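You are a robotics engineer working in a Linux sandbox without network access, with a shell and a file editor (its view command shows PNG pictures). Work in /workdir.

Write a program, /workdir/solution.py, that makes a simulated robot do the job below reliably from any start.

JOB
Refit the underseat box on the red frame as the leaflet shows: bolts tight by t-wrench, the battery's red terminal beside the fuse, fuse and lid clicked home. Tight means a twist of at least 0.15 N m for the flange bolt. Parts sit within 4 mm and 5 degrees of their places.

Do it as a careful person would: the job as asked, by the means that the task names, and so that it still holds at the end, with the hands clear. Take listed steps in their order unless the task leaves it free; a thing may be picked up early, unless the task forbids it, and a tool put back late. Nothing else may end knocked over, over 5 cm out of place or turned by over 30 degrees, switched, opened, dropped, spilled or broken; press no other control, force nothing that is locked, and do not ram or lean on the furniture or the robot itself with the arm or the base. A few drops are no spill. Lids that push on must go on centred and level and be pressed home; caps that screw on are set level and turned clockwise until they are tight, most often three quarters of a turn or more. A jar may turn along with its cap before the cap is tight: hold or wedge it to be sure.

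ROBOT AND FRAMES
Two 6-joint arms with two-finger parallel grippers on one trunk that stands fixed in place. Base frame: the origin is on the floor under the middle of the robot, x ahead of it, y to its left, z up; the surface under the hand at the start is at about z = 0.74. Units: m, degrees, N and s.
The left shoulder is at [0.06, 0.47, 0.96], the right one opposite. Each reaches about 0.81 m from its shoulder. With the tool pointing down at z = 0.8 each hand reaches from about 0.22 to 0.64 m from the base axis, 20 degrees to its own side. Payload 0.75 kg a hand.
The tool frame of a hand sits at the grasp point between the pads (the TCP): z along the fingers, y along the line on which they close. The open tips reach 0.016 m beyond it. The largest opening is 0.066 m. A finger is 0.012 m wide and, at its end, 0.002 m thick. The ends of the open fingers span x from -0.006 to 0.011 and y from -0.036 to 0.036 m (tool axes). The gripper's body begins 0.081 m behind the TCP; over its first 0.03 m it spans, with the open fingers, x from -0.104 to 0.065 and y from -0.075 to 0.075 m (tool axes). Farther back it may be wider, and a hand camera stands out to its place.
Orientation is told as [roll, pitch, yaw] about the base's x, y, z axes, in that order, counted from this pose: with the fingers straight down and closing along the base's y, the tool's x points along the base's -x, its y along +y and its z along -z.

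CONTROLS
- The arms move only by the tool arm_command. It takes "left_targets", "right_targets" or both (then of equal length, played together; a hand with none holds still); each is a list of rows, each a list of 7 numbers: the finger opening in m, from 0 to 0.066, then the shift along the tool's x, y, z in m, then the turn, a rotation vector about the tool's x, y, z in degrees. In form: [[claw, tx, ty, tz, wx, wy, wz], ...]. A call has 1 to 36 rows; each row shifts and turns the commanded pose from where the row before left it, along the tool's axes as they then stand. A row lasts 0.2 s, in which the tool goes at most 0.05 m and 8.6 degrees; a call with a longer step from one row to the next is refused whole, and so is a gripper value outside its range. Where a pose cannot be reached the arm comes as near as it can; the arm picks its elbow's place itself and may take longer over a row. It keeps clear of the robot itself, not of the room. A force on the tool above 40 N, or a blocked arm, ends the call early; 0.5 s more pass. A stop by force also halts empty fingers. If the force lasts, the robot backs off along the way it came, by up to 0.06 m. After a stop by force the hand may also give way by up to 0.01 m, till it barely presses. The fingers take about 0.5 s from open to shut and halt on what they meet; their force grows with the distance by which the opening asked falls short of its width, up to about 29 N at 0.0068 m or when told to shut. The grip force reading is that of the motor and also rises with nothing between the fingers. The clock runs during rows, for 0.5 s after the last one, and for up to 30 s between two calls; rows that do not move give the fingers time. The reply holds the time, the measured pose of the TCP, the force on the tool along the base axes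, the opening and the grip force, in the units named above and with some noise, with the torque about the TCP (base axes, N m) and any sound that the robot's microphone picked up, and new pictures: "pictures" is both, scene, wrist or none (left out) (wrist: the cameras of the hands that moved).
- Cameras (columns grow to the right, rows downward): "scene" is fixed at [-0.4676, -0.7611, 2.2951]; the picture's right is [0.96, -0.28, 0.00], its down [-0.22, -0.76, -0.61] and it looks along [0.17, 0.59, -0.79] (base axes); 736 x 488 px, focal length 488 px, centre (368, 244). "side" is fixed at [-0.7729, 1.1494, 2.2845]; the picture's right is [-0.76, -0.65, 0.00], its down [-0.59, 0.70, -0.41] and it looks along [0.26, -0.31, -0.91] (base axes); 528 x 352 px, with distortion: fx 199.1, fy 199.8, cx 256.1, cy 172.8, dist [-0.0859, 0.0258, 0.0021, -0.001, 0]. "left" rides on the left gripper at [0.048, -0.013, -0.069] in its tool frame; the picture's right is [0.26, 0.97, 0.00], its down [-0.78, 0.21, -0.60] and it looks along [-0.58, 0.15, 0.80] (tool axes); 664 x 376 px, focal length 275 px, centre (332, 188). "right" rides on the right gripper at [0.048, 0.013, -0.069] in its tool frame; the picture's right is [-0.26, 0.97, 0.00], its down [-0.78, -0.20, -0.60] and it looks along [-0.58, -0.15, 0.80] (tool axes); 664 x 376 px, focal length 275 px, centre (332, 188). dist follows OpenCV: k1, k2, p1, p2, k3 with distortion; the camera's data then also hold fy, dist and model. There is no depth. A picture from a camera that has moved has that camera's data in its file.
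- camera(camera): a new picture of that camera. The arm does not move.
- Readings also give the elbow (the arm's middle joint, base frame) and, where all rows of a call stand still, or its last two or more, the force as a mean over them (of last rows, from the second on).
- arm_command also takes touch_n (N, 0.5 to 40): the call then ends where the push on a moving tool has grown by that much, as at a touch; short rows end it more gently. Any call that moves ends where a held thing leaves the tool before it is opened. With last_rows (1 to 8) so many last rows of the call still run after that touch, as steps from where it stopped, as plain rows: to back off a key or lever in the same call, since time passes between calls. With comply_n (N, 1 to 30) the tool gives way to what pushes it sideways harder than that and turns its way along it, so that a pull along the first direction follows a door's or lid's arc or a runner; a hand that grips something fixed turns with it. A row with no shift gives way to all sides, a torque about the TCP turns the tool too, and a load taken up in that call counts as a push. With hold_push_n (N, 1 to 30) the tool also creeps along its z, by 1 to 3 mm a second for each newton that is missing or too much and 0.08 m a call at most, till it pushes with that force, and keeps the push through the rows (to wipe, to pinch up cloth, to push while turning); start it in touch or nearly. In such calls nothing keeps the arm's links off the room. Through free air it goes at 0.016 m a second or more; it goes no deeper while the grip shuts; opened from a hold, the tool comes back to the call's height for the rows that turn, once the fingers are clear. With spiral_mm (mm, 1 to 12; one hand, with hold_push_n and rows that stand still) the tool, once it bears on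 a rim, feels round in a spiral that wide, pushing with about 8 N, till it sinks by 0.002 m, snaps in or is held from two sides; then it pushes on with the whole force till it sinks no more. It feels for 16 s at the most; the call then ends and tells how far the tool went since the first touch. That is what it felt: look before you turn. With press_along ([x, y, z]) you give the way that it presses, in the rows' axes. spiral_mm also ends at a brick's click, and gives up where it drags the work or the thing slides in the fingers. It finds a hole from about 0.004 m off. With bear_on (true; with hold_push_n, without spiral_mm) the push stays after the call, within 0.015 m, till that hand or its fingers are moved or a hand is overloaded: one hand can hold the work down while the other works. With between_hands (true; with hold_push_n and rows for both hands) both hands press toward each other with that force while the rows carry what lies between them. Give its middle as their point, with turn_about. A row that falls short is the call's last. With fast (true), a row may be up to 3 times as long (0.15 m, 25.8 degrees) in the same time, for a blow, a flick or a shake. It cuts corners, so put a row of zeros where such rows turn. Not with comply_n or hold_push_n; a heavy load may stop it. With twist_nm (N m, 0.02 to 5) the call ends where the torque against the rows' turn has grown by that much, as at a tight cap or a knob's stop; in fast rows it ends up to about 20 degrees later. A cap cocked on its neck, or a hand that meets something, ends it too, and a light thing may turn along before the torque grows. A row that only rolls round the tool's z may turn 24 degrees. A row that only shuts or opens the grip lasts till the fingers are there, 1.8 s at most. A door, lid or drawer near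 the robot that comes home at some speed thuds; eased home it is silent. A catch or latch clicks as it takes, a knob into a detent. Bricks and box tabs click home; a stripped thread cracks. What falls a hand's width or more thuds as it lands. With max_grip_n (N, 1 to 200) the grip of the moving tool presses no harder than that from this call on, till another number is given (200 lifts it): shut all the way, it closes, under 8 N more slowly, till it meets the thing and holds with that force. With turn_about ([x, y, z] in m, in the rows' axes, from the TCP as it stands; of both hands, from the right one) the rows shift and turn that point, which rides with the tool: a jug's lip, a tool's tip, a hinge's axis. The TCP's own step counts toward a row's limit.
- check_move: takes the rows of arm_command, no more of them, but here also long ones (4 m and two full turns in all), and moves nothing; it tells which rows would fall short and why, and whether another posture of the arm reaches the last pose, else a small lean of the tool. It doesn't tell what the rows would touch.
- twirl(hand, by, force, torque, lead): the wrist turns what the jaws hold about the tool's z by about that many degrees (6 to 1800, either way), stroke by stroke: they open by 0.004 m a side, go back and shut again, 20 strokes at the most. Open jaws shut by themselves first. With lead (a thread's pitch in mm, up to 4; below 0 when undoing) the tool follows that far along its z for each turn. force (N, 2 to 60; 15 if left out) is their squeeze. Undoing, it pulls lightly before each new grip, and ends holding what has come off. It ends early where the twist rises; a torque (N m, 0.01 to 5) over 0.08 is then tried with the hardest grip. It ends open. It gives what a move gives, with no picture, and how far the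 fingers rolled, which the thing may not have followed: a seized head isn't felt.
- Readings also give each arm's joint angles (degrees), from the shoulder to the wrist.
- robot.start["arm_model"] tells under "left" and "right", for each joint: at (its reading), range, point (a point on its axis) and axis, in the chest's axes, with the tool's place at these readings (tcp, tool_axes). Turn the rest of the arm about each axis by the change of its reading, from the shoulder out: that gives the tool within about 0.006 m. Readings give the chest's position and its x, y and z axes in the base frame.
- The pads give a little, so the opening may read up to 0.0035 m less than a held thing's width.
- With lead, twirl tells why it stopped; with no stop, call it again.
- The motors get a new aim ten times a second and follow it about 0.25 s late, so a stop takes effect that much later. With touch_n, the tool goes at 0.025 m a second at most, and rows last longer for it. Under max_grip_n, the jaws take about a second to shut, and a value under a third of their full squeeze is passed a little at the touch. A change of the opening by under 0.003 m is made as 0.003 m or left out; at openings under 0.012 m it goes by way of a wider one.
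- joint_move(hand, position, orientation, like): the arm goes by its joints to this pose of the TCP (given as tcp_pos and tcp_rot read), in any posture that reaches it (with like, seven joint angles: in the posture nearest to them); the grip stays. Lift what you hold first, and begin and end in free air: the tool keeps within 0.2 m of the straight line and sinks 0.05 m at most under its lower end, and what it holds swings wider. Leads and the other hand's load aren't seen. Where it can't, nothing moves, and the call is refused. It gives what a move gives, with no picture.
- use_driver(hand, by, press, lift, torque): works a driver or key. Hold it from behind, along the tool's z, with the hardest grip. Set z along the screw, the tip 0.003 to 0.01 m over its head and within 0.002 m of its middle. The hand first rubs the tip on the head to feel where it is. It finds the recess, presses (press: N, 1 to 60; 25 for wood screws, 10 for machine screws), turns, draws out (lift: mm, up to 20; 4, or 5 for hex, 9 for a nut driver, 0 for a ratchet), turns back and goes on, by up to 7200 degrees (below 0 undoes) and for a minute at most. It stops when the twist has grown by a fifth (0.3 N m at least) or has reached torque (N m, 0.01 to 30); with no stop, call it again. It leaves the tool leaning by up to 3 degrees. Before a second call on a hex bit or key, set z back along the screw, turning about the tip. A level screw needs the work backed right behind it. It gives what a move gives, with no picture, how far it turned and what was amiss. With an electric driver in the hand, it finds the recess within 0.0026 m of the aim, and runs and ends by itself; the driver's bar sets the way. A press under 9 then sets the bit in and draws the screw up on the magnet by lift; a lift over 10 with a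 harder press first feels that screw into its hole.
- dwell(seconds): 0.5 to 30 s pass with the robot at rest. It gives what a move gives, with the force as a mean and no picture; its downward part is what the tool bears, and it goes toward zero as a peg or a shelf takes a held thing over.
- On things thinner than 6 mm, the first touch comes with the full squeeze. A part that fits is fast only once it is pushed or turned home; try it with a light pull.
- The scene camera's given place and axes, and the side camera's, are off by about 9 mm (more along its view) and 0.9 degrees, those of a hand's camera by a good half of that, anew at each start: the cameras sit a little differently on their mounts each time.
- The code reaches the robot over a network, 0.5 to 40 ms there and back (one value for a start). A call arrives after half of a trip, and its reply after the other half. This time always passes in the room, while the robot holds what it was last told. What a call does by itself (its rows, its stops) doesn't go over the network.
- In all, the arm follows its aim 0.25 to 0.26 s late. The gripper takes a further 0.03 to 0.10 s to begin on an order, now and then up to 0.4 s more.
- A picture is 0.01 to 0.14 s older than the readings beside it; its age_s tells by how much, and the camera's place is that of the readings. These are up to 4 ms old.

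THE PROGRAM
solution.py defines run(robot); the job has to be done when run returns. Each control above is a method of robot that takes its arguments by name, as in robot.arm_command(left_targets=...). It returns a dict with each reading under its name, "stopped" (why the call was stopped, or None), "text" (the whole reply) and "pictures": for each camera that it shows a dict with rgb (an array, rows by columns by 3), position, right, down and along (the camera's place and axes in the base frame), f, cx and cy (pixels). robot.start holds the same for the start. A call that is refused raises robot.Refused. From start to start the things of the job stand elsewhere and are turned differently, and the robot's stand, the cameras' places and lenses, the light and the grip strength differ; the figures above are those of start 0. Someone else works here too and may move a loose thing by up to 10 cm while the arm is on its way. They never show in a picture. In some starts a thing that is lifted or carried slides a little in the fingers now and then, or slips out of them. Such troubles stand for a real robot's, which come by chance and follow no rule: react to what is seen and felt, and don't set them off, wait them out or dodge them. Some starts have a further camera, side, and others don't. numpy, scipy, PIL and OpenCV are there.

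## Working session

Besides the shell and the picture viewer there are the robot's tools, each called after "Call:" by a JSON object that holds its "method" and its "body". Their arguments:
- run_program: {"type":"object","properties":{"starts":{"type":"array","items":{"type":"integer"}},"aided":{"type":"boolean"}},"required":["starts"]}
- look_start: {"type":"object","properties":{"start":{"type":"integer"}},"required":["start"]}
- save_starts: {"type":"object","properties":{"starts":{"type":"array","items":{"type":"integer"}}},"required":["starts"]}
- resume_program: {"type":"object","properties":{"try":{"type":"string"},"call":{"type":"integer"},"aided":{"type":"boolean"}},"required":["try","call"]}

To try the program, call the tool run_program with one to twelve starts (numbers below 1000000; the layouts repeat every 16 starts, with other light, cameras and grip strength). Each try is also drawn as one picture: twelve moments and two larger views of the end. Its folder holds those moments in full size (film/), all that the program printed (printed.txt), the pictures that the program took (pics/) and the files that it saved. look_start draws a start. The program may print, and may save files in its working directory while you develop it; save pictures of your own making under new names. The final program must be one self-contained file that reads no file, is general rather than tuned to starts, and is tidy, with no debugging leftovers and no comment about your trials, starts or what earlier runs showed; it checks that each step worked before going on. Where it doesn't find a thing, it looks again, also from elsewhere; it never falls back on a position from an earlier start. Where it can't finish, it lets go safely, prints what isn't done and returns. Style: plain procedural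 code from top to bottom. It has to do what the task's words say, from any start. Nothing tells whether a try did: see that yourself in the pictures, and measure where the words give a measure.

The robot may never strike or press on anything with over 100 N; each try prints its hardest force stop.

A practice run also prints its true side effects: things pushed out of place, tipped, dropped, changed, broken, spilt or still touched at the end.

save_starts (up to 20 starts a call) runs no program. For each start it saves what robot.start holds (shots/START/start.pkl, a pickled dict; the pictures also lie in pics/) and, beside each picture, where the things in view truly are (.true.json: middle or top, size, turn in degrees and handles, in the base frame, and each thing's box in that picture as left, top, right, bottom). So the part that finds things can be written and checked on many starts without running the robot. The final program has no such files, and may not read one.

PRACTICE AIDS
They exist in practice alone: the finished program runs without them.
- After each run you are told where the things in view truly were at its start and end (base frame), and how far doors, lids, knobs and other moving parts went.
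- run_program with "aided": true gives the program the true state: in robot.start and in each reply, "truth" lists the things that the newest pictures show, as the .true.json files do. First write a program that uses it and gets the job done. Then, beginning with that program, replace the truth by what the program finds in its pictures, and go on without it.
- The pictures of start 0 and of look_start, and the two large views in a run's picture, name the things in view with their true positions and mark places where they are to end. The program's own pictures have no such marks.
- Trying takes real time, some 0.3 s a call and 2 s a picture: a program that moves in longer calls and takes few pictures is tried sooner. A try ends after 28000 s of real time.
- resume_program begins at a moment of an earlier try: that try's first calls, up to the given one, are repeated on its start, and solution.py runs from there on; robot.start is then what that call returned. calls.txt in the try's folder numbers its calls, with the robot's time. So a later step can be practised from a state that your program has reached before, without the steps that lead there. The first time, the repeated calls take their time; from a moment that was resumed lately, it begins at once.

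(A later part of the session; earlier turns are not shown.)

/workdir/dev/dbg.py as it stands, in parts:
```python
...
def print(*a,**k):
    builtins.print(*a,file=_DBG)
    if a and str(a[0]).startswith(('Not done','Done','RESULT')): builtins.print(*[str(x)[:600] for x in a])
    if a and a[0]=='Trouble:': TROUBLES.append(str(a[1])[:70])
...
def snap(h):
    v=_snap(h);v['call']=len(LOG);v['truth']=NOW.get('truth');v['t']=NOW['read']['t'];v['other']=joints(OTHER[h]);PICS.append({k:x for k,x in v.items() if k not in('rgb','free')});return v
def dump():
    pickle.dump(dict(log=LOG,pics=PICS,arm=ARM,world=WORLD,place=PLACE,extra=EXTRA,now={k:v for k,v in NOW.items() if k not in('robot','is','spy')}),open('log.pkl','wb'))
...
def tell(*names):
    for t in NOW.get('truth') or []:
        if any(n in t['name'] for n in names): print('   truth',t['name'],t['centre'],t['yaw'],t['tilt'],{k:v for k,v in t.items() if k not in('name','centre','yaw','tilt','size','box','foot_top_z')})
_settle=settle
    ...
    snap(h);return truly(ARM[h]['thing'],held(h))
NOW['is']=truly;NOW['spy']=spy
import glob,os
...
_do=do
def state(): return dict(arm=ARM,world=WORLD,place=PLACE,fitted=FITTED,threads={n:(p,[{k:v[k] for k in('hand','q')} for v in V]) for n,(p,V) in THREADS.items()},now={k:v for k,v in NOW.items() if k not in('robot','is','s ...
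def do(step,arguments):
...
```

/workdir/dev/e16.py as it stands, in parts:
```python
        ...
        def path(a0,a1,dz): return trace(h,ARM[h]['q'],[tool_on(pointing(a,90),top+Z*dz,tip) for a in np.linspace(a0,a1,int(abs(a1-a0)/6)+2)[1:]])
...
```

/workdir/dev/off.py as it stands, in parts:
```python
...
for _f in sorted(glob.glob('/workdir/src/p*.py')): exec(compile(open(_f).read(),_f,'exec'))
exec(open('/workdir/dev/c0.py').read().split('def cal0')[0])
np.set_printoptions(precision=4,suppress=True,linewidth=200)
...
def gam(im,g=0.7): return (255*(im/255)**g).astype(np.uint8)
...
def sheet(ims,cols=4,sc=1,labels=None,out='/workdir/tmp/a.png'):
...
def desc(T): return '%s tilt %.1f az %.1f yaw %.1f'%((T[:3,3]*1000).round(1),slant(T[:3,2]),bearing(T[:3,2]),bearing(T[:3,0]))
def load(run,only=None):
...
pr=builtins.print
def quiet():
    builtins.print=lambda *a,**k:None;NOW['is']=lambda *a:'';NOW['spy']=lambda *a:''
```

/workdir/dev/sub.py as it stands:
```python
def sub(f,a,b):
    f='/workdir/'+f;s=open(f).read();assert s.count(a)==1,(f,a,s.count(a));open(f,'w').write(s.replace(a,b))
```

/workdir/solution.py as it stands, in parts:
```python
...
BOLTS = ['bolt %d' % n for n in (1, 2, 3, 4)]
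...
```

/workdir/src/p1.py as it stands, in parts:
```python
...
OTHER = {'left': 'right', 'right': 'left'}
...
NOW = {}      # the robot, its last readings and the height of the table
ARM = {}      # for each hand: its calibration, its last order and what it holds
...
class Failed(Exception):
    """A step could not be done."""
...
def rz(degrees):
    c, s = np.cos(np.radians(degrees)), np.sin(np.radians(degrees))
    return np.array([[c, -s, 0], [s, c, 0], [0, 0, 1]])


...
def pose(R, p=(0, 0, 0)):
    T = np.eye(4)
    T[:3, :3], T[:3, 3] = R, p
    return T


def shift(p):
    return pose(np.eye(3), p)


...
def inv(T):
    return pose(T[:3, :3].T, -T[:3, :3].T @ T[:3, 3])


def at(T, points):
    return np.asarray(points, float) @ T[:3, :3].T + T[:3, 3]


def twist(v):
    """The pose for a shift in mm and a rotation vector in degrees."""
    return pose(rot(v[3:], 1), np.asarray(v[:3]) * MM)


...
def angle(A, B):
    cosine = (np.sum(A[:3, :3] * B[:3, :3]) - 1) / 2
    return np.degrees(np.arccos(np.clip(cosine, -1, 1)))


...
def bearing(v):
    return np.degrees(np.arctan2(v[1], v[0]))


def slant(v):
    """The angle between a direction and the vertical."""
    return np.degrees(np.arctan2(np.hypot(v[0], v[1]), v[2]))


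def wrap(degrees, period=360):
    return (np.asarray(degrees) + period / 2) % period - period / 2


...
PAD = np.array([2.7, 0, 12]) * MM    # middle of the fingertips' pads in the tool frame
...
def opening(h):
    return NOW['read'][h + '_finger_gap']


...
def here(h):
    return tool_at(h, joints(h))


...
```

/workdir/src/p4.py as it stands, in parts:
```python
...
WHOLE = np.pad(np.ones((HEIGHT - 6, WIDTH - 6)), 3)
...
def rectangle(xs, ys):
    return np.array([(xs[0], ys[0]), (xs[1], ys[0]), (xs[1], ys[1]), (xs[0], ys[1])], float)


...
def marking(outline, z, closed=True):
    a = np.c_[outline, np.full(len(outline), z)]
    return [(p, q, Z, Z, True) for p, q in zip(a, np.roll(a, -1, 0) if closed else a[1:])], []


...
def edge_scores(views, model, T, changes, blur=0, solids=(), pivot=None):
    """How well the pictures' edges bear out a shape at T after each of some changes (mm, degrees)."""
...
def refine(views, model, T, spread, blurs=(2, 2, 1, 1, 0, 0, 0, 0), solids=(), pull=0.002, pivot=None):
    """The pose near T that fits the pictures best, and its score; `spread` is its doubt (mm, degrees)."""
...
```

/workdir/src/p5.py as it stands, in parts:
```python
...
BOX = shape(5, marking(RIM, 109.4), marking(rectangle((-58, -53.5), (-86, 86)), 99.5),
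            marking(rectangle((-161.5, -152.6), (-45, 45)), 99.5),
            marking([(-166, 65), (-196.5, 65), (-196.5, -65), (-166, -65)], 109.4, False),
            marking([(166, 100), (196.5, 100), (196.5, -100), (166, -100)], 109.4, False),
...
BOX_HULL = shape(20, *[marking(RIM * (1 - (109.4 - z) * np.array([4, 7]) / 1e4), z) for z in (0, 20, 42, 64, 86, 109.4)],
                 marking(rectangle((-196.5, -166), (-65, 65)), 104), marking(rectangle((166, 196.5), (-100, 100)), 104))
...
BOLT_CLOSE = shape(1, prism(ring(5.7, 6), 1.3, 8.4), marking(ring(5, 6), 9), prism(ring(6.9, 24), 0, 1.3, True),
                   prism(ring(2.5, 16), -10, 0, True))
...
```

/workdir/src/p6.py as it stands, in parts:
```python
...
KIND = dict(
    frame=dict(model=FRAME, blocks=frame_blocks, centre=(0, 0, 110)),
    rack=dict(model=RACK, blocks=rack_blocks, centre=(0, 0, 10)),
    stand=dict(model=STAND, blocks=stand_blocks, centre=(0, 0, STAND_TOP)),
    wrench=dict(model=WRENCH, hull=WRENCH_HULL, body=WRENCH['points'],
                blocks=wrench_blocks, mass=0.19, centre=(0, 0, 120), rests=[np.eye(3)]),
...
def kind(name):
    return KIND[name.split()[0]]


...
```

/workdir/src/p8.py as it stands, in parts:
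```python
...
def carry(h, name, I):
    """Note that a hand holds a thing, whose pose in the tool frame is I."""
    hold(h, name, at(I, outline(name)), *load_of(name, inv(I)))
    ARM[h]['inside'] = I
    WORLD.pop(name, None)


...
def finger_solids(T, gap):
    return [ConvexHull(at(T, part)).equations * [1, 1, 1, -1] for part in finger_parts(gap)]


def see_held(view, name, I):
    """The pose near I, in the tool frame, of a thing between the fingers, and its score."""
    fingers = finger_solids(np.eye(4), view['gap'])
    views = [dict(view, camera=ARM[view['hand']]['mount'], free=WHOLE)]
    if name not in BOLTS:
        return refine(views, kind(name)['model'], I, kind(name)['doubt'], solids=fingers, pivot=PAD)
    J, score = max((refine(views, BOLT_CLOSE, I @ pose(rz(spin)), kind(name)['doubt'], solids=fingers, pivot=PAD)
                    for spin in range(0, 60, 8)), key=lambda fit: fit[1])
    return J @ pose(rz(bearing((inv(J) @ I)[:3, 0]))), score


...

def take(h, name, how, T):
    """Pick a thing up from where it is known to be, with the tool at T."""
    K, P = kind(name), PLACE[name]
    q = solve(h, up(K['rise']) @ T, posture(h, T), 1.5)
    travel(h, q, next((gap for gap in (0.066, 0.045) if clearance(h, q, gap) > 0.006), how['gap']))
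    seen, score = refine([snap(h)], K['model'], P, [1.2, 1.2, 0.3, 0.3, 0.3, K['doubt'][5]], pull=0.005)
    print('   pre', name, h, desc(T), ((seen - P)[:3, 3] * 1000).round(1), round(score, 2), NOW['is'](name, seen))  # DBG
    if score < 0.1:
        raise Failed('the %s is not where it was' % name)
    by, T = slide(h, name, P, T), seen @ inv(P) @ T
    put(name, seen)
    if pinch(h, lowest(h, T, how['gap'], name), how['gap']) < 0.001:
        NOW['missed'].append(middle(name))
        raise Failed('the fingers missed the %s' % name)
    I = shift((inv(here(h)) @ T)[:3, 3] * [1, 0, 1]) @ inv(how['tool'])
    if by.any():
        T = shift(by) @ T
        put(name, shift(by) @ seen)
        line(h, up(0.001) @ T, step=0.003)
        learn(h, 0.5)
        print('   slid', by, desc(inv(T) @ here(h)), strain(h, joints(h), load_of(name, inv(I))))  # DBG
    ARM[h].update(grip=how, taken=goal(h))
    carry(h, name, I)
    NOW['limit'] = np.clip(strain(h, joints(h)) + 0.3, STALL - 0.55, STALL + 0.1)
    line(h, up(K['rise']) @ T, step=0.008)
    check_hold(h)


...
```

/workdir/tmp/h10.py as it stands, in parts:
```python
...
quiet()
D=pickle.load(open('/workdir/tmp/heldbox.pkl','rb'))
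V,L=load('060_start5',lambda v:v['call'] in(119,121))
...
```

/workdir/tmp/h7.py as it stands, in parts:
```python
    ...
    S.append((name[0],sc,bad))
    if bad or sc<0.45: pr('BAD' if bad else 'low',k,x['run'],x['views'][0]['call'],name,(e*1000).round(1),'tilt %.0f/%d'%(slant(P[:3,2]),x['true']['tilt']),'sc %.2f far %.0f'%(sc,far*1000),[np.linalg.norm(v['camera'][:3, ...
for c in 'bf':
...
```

```bash
cd /workdir; export OMP_NUM_THREADS=1; cat > tmp/ed.py <<'E'
exec(open('/workdir/dev/sub.py').read())
sub('src/p5.py',"""            marking(rectangle((-161.5, -152.6), (-45, 45)), 99.5),
""","""            marking(rectangle((-161.5, -152.6), (-45, 45)), 99.5), marking(rectangle((19.5, 85), (-8.4, 9.2)), 4.4),
""")
s=open('/workdir/src/p8.py').read()
a=s.index('def see_held(');b=s.index('def take(')
s=s[:a]+'''def see_held(name, views, I, gap, down):
    """The pose, in the tool frame, of a thing that was at I between the fingers, and its score. It may have
    swung about the pads, or slid `down`."""
    fingers, doubt = finger_solids(np.eye(4), gap), kind(name)['doubt']
    model, spins = (BOLT_CLOSE, range(0, 60, 8)) if name in BOLTS else (kind(name)['model'], [0])
    changes = np.array([[*down * drop, droop * doubt[3], swing, 0] for swing in range(-30, 31, 2)
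                        for drop in (0, 2, 4, 6, 9) for droop in (-2, -1, 0, 1, 2)])
    scores = edge_scores(views, model, I, changes, 2, fingers, PAD)[0]
    likely = changes[np.argsort(0.001 * np.abs(changes).sum(1) - scores)]
    starts = [np.zeros(6), likely[0], likely[np.abs(likely - likely[0]).max(1) > 5][0]]
    fits = [refine(views, model, shift(PAD) @ twist(change) @ shift(-PAD) @ I @ pose(rz(spin)), doubt, solids=fingers, pivot=PAD)
            for change, spin in product(starts, spins)]
    fits = [(J @ pose(rz(bearing((inv(J) @ I)[:3, 0]) * (name in BOLTS))), score) for J, score in fits]
    return max(fits, key=lambda fit: fit[1] - 0.003 * angle(fit[0], I) - 6 * np.linalg.norm(at(fit[0] @ inv(I), PAD) - PAD))


def check_hold(h, watched=False):
    """Make sure that a hand still holds its thing, and see how it sits between the fingers: with its own
    camera, and also with that of the other hand if this is watching."""
    name, how, T = ARM[h]['thing'], ARM[h]['grip'], here(h)
    if abs(opening(h) - how['width']) > 0.0015 + 0.2 * how['width'] or opening(h) < 0.001:
        raise Failed('the %s is not well in the hand' % name)
    if how['seats']:
        views = [dict(snap(h), free=WHOLE)] + [snap(OTHER[h]) for _ in range(watched)]
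        views = [dict(view, camera=inv(T) @ view['camera']) for view in views]
        I, score = see_held(name, views, ARM[h]['inside'], opening(h), -T[2, :3])
        print('   hold', name, desc(inv(ARM[h]['inside']) @ I), round(score, 2), opening(h), 'tilt %.0f' % slant((here(h) @ I)[:3, 2]), NOW['is'](name, here(h) @ I))  # DBG
        NOW['extra'].append((NOW['pictures'], len(views), name, h, ARM[h]['inside'], I, T, how))  # DBG
        if score > 0.15:
            carry(h, name, I)


'''+s[b:]
open('/workdir/src/p8.py','w').write(s)
sub('dev/dbg.py',"NOW['is']=truly;","NOW['extra']=EXTRA;NOW['is']=truly;")
sub('dev/dbg.py',"now={k:v for k,v in NOW.items() if k not in('robot','is','spy')},random","now={k:v for k,v in NOW.items() if k not in('robot','is','spy','extra')},random")
E
python tmp/ed.py
cat > tmp/h11.py <<'E'
import sys;sys.path.insert(0,'/workdir/dev')
from off import *
quiet()
D=pickle.load(open('/workdir/tmp/heldbox.pkl','rb'));part=int(sys.argv[1])
H=BOX_HULL['points']
def aabb(P):
    p=at(P,H);return (p.min(0)+p.max(0))/2,p[:,2].min(),p[:,2].max()
last={};t0=time.process_time();n=0
runs=sorted({v['run'] for v in D})
for v in D:
    if runs.index(v['run'])%2!=part: continue
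    T=v['tool'];t=v['true']
    g=min(KIND['box']['grips'],key=lambda g:np.linalg.norm(aabb(T@inv(g['tool']))[0]-t['centre'])+0.003*abs(wrap(bearing((T@inv(g['tool']))[:3,0])-t['yaw']))+0.002*slant((T@inv(g['tool']))[:3,2]))
    first=v['run'] not in last or v['call']-last[v['run']][1]>14
    I0=inv(g['tool']) if first else last[v['run']][0]
    I,sc=see_held('box',[dict(v,camera=v['mount'],free=WHOLE)],I0,v['gap'],-T[2,:3]);last[v['run']]=I,v['call'];n+=1
    c,lo,hi=aabb(T@I);e=(c-t['centre'])*1000;dz=(np.array([lo,hi])-t['foot_top_z'])*1000
    if np.abs(e).max()>5 or abs(slant((T@I)[:3,2])-t['tilt'])>2.5 or np.abs(dz).max()>6: pr(v['run'],v['call'],first,e.round(0),dz.round(0),'tilt %.0f/%d'%(slant((T@I)[:3,2]),t['tilt']),'dyaw %.1f'%wrap(bearing((T@I)[:3,0])-t['yaw']),'sc %.2f'%sc)
pr(n,(time.process_time()-t0)/n)
E
python tmp/h11.py 0 > tmp/o0.txt & python tmp/h11.py 1 > tmp/o1.txt; wait; cat tmp/o0.txt tmp/o1.txt
```

```text
052_start1 131 True [ 0. -6. -3.] [-3. -3.] tilt 8/7 dyaw 0.0 sc 0.47
052_start1 133 False [ 4.  1. -4.] [-9.  1.] tilt 2/0 dyaw -0.5 sc 0.42
052_start3 139 True [18.  8.  0.] [ 1. -2.] tilt 7/6 dyaw 0.3 sc 0.41
052_start3 141 False [ 2. 23.  2.] [-3.  5.] tilt 2/0 dyaw 0.6 sc 0.47
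052_start5 134 True [-3.  5.  1.] [ 12. -11.] tilt 9/10 dyaw -0.4 sc 0.35
052_start7 168 True [  3. -11.  -2.] [-1. -3.] tilt 8/7 dyaw -0.6 sc 0.61
053_start7 12 True [  2. -12.  -1.] [ 2. -4.] tilt 8/7 dyaw -0.4 sc 0.57
057_start7 12 True [  4. -12.  -2.] [ 0. -5.] tilt 7/7 dyaw -0.8 sc 0.59
059_start13 136 True [-12.  -3.  -6.] [-21.  10.] tilt 11/7 dyaw -2.7 sc 0.48
059_start13 139 False [-6. 14. -9.] [-34.  16.] tilt 10/1 dyaw -6.0 sc 0.53
059_start13 141 False [-5. 13. -9.] [-33.  15.] tilt 10/2 dyaw -4.8 sc 0.54
059_start13 145 False [-3. 14. -8.] [-31.  15.] tilt 11/2 dyaw -4.8 sc 0.55
059_start4 142 True [  2. -15.   0.] [ 2. -1.] tilt 7/7 dyaw -0.3 sc 0.58
059_start7 130 True [ 2. -9.  1.] [ 2. -0.] tilt 9/8 dyaw -0.0 sc 0.57
059_start7 132 False [ 5.  2. -2.] [-1. -3.] tilt 2/2 dyaw 0.1 sc 0.57
059_start7 137 False [6. 1. 0.] [-1.  1.] tilt 5/3 dyaw -0.1 sc 0.58
059_start7 139 False [ 6.  2. -0.] [ 0. -0.] tilt 5/4 dyaw -0.1 sc 0.57
059_start9 129 True [ -3. -10.  -3.] [-1. -6.] tilt 6/7 dyaw 0.3 sc 0.64
059_start9 131 False [ 1. -2. -1.] [ 10. -11.] tilt 1/4 dyaw 0.1 sc 0.63
059_start9 133 False [ 5. -2. -0.] [ 11. -12.] tilt 3/6 dyaw 0.6 sc 0.63
059_start9 135 False [ 9. -3.  0.] [ 15. -14.] tilt 3/6 dyaw 1.5 sc 0.64
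060_start10 133 True [14. -9. -3.] [-20.  14.] tilt 12/7 dyaw -3.4 sc 0.49
060_start10 135 False [-6. 13. -7.] [-21.   8.] tilt 10/4 dyaw -7.2 sc 0.59
060_start10 137 False [-6. 13. -6.] [-19.   7.] tilt 12/6 dyaw -7.8 sc 0.60
060_start10 141 False [-5. 13. -7.] [-20.   7.] tilt 12/6 dyaw -8.6 sc 0.62
060_start13 165 True [-12.  -3.  -7.] [-24.  10.] tilt 11/7 dyaw -2.0 sc 0.46
060_start13 167 False [-9. 11. -9.] [ -7. -10.] tilt 6/5 dyaw -6.8 sc 0.54
060_start13 171 False [ -6.  15. -10.] [-35.  14.] tilt 11/2 dyaw -5.5 sc 0.54
060_start13 173 False [ -6.  15. -11.] [-37.  14.] tilt 11/1 dyaw -5.3 sc 0.55
060_start4 146 True [ -1. -17.  -0.] [ 1. -1.] tilt 8/7 dyaw -0.7 sc 0.54
060_start4 167 True [ -1. -11.  -2.] [-2. -2.] tilt 7/6 dyaw 0.0 sc 0.55
060_start4 186 True [-2.  8.  0.] [-1.  2.] tilt 8/7 dyaw -0.5 sc 0.59
060_start6 137 True [-16.  15. -14.] [-46.  16.] tilt 15/6 dyaw -3.3 sc 0.57
060_start6 140 False [ -4.  17. -13.] [-31.   4.] tilt 10/4 dyaw -5.3 sc 0.60
060_start6 144 False [ -5.  18. -13.] [-42.  14.] tilt 14/3 dyaw -6.0 sc 0.60
060_start6 149 False [ -4.  18. -13.] [-40.  14.] tilt 13/3 dyaw -5.8 sc 0.61
44 0.06239437922727273
052_start2 128 True [-0. -5. -1.] [-12.   9.] tilt 11/8 dyaw 4.3 sc 0.45
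052_start2 145 True [ 6. 23. -0.] [ 1. -2.] tilt 8/7 dyaw 0.0 sc 0.51
052_start2 148 False [-3.  2.  2.] [11. -7.] tilt 5/6 dyaw 0.7 sc 0.58
052_start4 140 True [ -0. -11.   4.] [5. 2.] tilt 7/6 dyaw -0.1 sc 0.59
052_start6 134 True [-18.  10.  -2.] [-2. -2.] tilt 7/6 dyaw -0.6 sc 0.47
052_start6 137 False [ 7. 23. -0.] [-4.  3.] tilt 2/1 dyaw 0.5 sc 0.45
052_start8 138 True [22.  4.  1.] [10. -7.] tilt 9/9 dyaw -0.5 sc 0.66
052_start8 140 False [-2.  5.  2.] [ 14. -10.] tilt 9/10 dyaw -1.0 sc 0.61
054_start4 39 True [ 3. -7.  1.] [-0.  1.] tilt 7/6 dyaw -1.6 sc 0.45
059_start1 153 True [ 2. -7. -2.] [-1. -3.] tilt 8/7 dyaw 0.3 sc 0.47
059_start1 156 False [ 7.  0. -3.] [-8.  1.] tilt 3/1 dyaw 0.7 sc 0.42
059_start1 160 False [ 4. -1. -3.] [-6.  0.] tilt 2/0 dyaw 0.3 sc 0.43
059_start1 163 False [ 1. -1. -3.] [-7.  1.] tilt 2/0 dyaw 0.3 sc 0.42
059_start2 169 True [-10.  -7.   0.] [-4.  4.] tilt 10/8 dyaw 0.5 sc 0.36
059_start2 186 True [-10.   9.   3.] [3. 3.] tilt 9/8 dyaw -0.5 sc 0.62
059_start2 191 False [-4.  0.  2.] [ 7. -3.] tilt 3/3 dyaw 0.2 sc 0.55
059_start2 193 False [-2. -0.  1.] [ 9. -7.] tilt 2/4 dyaw 1.0 sc 0.56
059_start5 131 True [-0.  7. -0.] [ 6. -8.] tilt 10/10 dyaw 0.1 sc 0.54
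059_start5 133 False [12. 11.  1.] [10. -8.] tilt 13/13 dyaw 0.6 sc 0.50
059_start8 159 True [24.  5. -4.] [ 1. -8.] tilt 12/10 dyaw -0.5 sc 0.57
059_start8 162 False [ 8.  6. -3.] [-0. -6.] tilt 11/9 dyaw -0.5 sc 0.57
059_start8 164 False [ 6.  6. -5.] [-6. -3.] tilt 8/6 dyaw -0.4 sc 0.57
059_start8 166 False [ 3.  6. -3.] [-3. -3.] tilt 7/5 dyaw -0.5 sc 0.60
060_start1 256 True [ 1. -5.  1.] [ 2. -0.] tilt 8/7 dyaw 0.1 sc 0.47
060_start11 140 True [ 2.  9. -2.] [  9. -14.] tilt 11/12 dyaw -0.3 sc 0.52
060_start11 143 False [  2. -14.  -7.] [  5. -19.] tilt 15/16 dyaw 0.3 sc 0.46
060_start11 145 False [  4. -14.  -7.] [  6. -19.] tilt 14/16 dyaw -0.1 sc 0.45
060_start11 147 False [  3. -14.  -6.] [  9. -21.] tilt 14/16 dyaw 0.0 sc 0.46
060_start11 187 False [ 2.  1. -3.] [-9.  3.] tilt 3/1 dyaw 0.1 sc 0.40
060_start2 128 True [-12.  -4.  -3.] [-18.  11.] tilt 12/8 dyaw -0.9 sc 0.36
060_start2 146 True [-7. 11.  2.] [ 4. -0.] tilt 8/7 dyaw -0.3 sc 0.64
060_start2 157 False [ 5. -2. -3.] [-3. -3.] tilt 2/1 dyaw 0.4 sc 0.66
060_start5 129 True [-1.  7.  0.] [ 9. -8.] tilt 10/10 dyaw 0.3 sc 0.61
060_start5 132 False [ 3.  8. -1.] [ 5. -7.] tilt 9/9 dyaw -0.1 sc 0.58
060_start5 135 False [ 9. 12.  3.] [16. -9.] tilt 13/14 dyaw -0.6 sc 0.58
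060_start5 141 False [ 1. 12.  2.] [12. -9.] tilt 14/14 dyaw -0.3 sc 0.55
45 0.07249248102222222
```

```bash
cd /workdir; export OMP_NUM_THREADS=1; grep -h "hold fuse\|enter.*TRUE\|press" runs/059_start7/debug.txt runs/059_start9/debug.txt | cut -c1-170 | tail -32; sed -n '/== step 13/,/== step 14/p' runs/060_start2/debug.txt | cut -c1-170; cat > tmp/h12.py <<'E'
import sys;sys.path.insert(0,'/workdir/dev')
from off import *
quiet()
D=[]
for d in sorted(glob.glob('/workdir/runs/059*')+glob.glob('/workdir/runs/06*')):
    run=d.split('/')[-1]
    V,L=load(run,lambda v:0.018<v['gap']<0.023)
    for v in V:
        t=[t for t in v['truth'] or [] if t['name']=='fuse block']
        if 'rgb' in v and t and np.linalg.norm(t[0]['centre']-v['tool'][:3,3])<0.04: D.append(dict(v,run=run,mount=ARM[v['hand']]['mount'].copy(),true=t[0]))
pickle.dump(D,open('/workdir/tmp/heldfuse.pkl','wb'));pr(len(D))
S=[];runs=set()
for v in D:
    if (v['run']) not in runs: runs.add(v['run']);S.append(v)
sheet([gam(v['rgb'][20:260,210:450]) for v in S[-15:]],5,1,['%s %d t%d'%(v['run'],v['call'],v['true']['tilt']) for v in S[-15:]])
E
python tmp/h12.py
```

```text
   press 4 [444.5  20.3 820.4] tilt 0.4 az 65.9 yaw 89.7 [-10.8, 12.7, 16.1] [-0.25, -0.34, 0.05]
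   press 8 [444.4  20.1 820.1] tilt 0.4 az 89.5 yaw 89.4 [-10.4, 12.5, 23.2] [-0.32, -0.3, 0.03]
   press 12 [444.5  20.1 820.1] tilt 0.4 az 89.5 yaw 89.4 [-2.0, 6.5, 30.5] [0.04, 0.12, -0.17]
   press 16 [444.6  19.9 819.4] tilt 0.4 az 103.2 yaw 89.6 [-3.9, 6.4, 35.4] [0.1, 0.0, -0.17]
 ['traced', 'fit_fuse', 'press_home', 'send']
   hold fuse [ 0.3 -0.4 -2.6] tilt 1.0 az 4.5 yaw -0.4 0.44 0.021 tilt 87 | TRUE off [ 1.2 -1.5 -0.7] yaw 96 tilt 87
   hold fuse [ 1.   0.7 -0.2] tilt 2.5 az -146.5 yaw -0.4 0.36 0.021 tilt 3 | TRUE off [0.3 0.6 0.2] yaw -99 tilt 0
   hold fuse [ 0.2 -0.2 -0.2] tilt 0.5 az 164.4 yaw 0.4 0.37 0.0206 tilt 0 | TRUE off [ 1.5  0.4 -0.5] yaw 91 tilt 3
   enter 0 0 [ 0.8 -0.9  4.6] tilt 0.1 az 50.4 yaw -0.1 | TRUE off [ 0.7  0.  -0.4] yaw 90 tilt 4
   press 4 [444.3  19.9 815.1] tilt 0.2 az 111.1 yaw -90.0 [-1.4, 3.5, 12.4] [-0.17, -0.39, 0.06]
   press 4 [497.   57.  854.1] tilt 0.3 az -22.9 yaw -90.1 [-0.2, -1.4, 11.9] [-0.07, 0.16, -0.02]
   press 8 [496.7  57.  853.2] tilt 0.3 az -47.3 yaw -89.9 [-7.7, 8.5, 16.0] [-0.37, -0.45, -0.2]
   enter 0 0 [ 1.3 -0.3 25.9] tilt 0.3 az -177.9 yaw 0.1 | TRUE off [-2.1 -0.7 -2.9] yaw -90 tilt 1
   hold fuse [ 0.9  0.4 -1.2] tilt 0.8 az -143.1 yaw 1.2 0.41 0.0207 tilt 2 | TRUE off [-2.7  0.3 -1.3] yaw -82 tilt 1
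   hold fuse [-0.   0.  -0.3] tilt 0.8 az 55.7 yaw -1.0 0.35 0.0207 tilt 1 | TRUE off [-1.9  0.7 -1.8] yaw -91 tilt 1
   enter 0 0 [0.2 0.  9.9] tilt 0.4 az 33.6 yaw 0.0 | TRUE off [-2.2  0.6 -1.4] yaw -90 tilt 1
   hold fuse [1.2 0.2 0.5] tilt 3.5 az -176.5 yaw 1.5 0.37 0.0207 tilt 4 | TRUE off [-2.2  0.2 -1.6] yaw -90 tilt 0
   enter -0.6 0 [-1.3 -0.3 12.7] tilt 0.5 az 15.8 yaw -0.1 | TRUE off [-1.8  0.  -1.6] yaw -92 tilt 4
   hold fuse [0.8 0.5 0.9] tilt 2.1 az -145.7 yaw 0.3 0.37 0.0207 tilt 2 | TRUE off [-2.   0.9 -0.3] yaw -91 tilt 4
   enter -0.5500000000000002 -0.9526279441628825 [-1.9 -1.3 13.1] tilt 0.5 az 18.2 yaw -0.2 | TRUE off [-0.8  0.5 -1.1] yaw -92 tilt 5
   hold fuse [ 0.7 -0.1  1. ] tilt 1.8 az -173.4 yaw 0.7 0.39 0.0207 tilt 2 | TRUE off [-1.3  0.6  0.9] yaw -92 tilt 5
   enter -0.5500000000000002 0.9526279441628825 [-1.7  0.3 14. ] tilt 0.5 az 22.1 yaw -0.0 | TRUE off [-1.4  0.7  0.7] yaw -93 tilt 7
   hold fuse [-0.6  0.   0.4] tilt 0.8 az -9.8 yaw -0.3 0.4 0.0207 tilt 1 | TRUE off [-1.3  0.5  1. ] yaw -93 tilt 7
   enter 1.1 -1.3471114790620887e-16 [-0.3  0.2 13.1] tilt 0.4 az 15.4 yaw 0.5 | TRUE off [-1.3  0.   0.8] yaw -92 tilt 5
   hold fuse [-0.6 -0.   0.4] tilt 1.2 az -8.3 yaw 0.1 0.4 0.0207 tilt 1 | TRUE off [-2.  -0.3  1.1] yaw -92 tilt 5
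   enter -1.1 -0.0 [-1.9 -0.4 14. ] tilt 0.7 az 21.1 yaw 0.5 | TRUE off [-1.7 -0.5  0.7] yaw -92 tilt 3
   hold fuse [ 1.4  0.  -0.5] tilt 1.8 az 170.2 yaw -0.1 0.39 0.0207 tilt 1 | TRUE off [-1.8  0.5  0.1] yaw -92 tilt 3
   enter 0.5499999999999998 -0.9526279441628827 [-3.3 -1.8 13.7] tilt 1.1 az 28.6 yaw 0.2 | TRUE off [-1.4 -0.8 -0.6] yaw -92 tilt 2
   hold fuse [-1.2 -1.2  0.6] tilt 2.5 az 42.4 yaw -1.9 0.34 0.0207 tilt 2 | TRUE off [-0.8 -1.5  0.4] yaw -92 tilt 2
   enter 0.5500000000000005 0.9526279441628823 [-1.5  0.8  3.7] tilt 0.2 az 63.7 yaw 0.2 | TRUE off [-1.  -1.2  0.5] yaw -90 tilt 2
   press 4 [341.7 -31.6 816.2] tilt 0.3 az 26.9 yaw 90.2 [3.2, -3.5, 19.1] [0.13, 0.18, -0.03]
   press 4 [393.6   5.9 853.3] tilt 0.1 az 8.2 yaw -89.5 [2.8, -4.4, 12.4] [0.24, 0.21, 0.02]
== step 13 the fuse call 1289 t 2621.2 cpu 201 pics 346 09:15:09
   box [544.7 -99.1 753.3] tilt 0.2 az -123.7 yaw -90.3 0.53 | none
   see fuse [369.7 132.8 746.5] tilt 87.6 az 174.8 yaw 125.3 0.53 | TRUE off [ 0.8  0.3 -0.8] yaw -7 tilt 87
   see lid [574.8 292.6 740. ] tilt 0.3 az 128.6 yaw -91.9 0.46 | TRUE off [ 0.8  0.7 -0. ] yaw -92 tilt 0
   pre fuse left [337.2 138.6 758. ] tilt 135.3 az -32.6 yaw 142.0 [-0.  -0.9 -0. ] 0.4 | TRUE off [ 0.8 -0.1 -0.8] yaw -7 tilt 87
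   settle True 4 [0.1 0.4 0.8] [ 0.1 -0.2  0.5]
   settle True 0 [0.5 0.3 1. ] [ 0.   0.  -0.2]
   put down fuse [328.7 126.  740. ] tilt 0.0 az 0.0 yaw 60.0
   see fuse [329.  122.3 740.4] tilt 2.1 az 84.3 yaw 60.5 0.6 | TRUE off [ 0.1 -0.1  0.4] yaw -119 tilt 0
   pre fuse right [328.4 122.4 780.7] tilt 161.9 az 57.9 yaw -119.2 [-1.2 -1.  -0.1] 0.38 | TRUE off [-1.2 -1.1  0.3] yaw -119 tilt 0
   settle True 0 [-0.1 -0.2  1.2] [-0.1  0.   0.1]
   settle True 1 [-0.1 -0.7  0.3] [ 0.1 -0.2  0.3]
   hold fuse [ 3.6  0.1 -0.9] tilt 4.8 az 178.1 yaw -0.9 0.41 0.0208 tilt 3 | TRUE off [ 0.8  0.1 -0.9] yaw -119 tilt 1
   hold fuse [-0.1 -0.1 -0.5] tilt 3.4 az -7.2 yaw -1.1 0.41 0.0208 tilt 3 | TRUE off [ 0.7  1.6 -1.4] yaw -90 tilt 3
   settle False 6 [-0.9 -0.7 -2.1] [-0.1  0.1 -0.3]
   enter 0 0 0 [ 1.1 -0.8  6.9] tilt 0.4 az 173.8 yaw -0.1 | TRUE off [ 0.8  1.7 -1.1] yaw -88 tilt 1
   press 4 [494.4 -26.7 818.2] tilt 0.5 az -112.9 yaw 88.9 [6.3, 5.6, 16.9] [-0.53, 0.54, 0.05]
   press 8 [494.6 -26.8 818.2] tilt 0.5 az -102.8 yaw 88.8 [7.7, 5.7, 22.0] [-0.66, 0.54, 0.01]
   press 12 [494.5 -26.7 818. ] tilt 0.7 az -91.8 yaw 88.5 [-9.6, -7.4, 25.6] [-0.31, 0.17, -0.09]
   press 16 [494.6 -26.8 817.8] tilt 0.6 az -92.4 yaw 88.5 [-13.8, -11.1, 29.7] [-0.38, 0.09, -0.16]
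   press 20 [494.6 -27.1 817. ] tilt 0.5 az -82.9 yaw 88.4 [-6.9, -4.7, 36.1] [-0.65, 0.64, 0.03]
   [1350 arm_command] stopped in row 3 (right hand): the force on the tool passed its limit at 40 N (the readings are from after the stop); the commanded pose is now the 
 ['traced', 'fit_fuse', 'press_home', 'send']
Trouble: the right arm was stopped in row 3 (right hand): the force on the tool passed its limit at 40 N (the readings are from after the stop); the commanded pose is now
   put down fuse [329.4   7.3 740. ] tilt 0.0 az 0.0 yaw 0.0
   box [545.7 -99.6 753.7] tilt 0.3 az -118.3 yaw -90.2 0.51 | none
   see fuse [329.6   9.1 740. ] tilt 2.2 az 161.8 yaw 1.8 0.56 | TRUE off [0.9 0.3 0. ] yaw -178 tilt 0
   pre fuse right [329.7   9.6 780.3] tilt 162.0 az -176.0 yaw 1.5 [-0.3 -0.7 -0.1] 0.42 | TRUE off [ 0.6 -0.4 -0.1] yaw -178 tilt 0
   settle True 1 [-0.2  0.1  1.2] [ 0.1 -0.1  0.2]
   settle True 2 [ 0.  -0.   0.7] [ 0.4 -0.3  0.1]
   hold fuse [-2.3  0.6 -0.5] tilt 3.7 az -17.2 yaw -0.3 0.49 0.0208 tilt 1 | TRUE off [-0.6 -0.2 -0.7] yaw -179 tilt 0
   hold fuse [-0.2  0.3 -0.5] tilt 1.6 az -170.3 yaw -0.0 0.44 0.0208 tilt 1 | TRUE off [ 1.   1.7 -0.7] yaw 91 tilt 1
   settle False 6 [1.5 1.  2.6] [ 0.1 -0.   0.3]
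   enter 0 0 0 [-1.6  0.5  3. ] tilt 0.3 az -25.1 yaw -0.1 | TRUE off [ 1.3  1.6 -0.5] yaw 90 tilt 1
   press 4 [494.2 -27.4 815.7] tilt 0.5 az -107.1 yaw -90.2 [-6.9, -6.4, 14.1] [-0.05, -0.13, 0.0]
   [1394 arm_command] heard: snap
   press 8 [494.5 -26.8 814.6] tilt 0.6 az -123.8 yaw -89.9 [-9.2, -7.6, 19.7] [0.01, -0.37, -0.03]
== step 14 the lid call 1397 t 2837.4 cpu 220 pics 369 09:17:02
49
```

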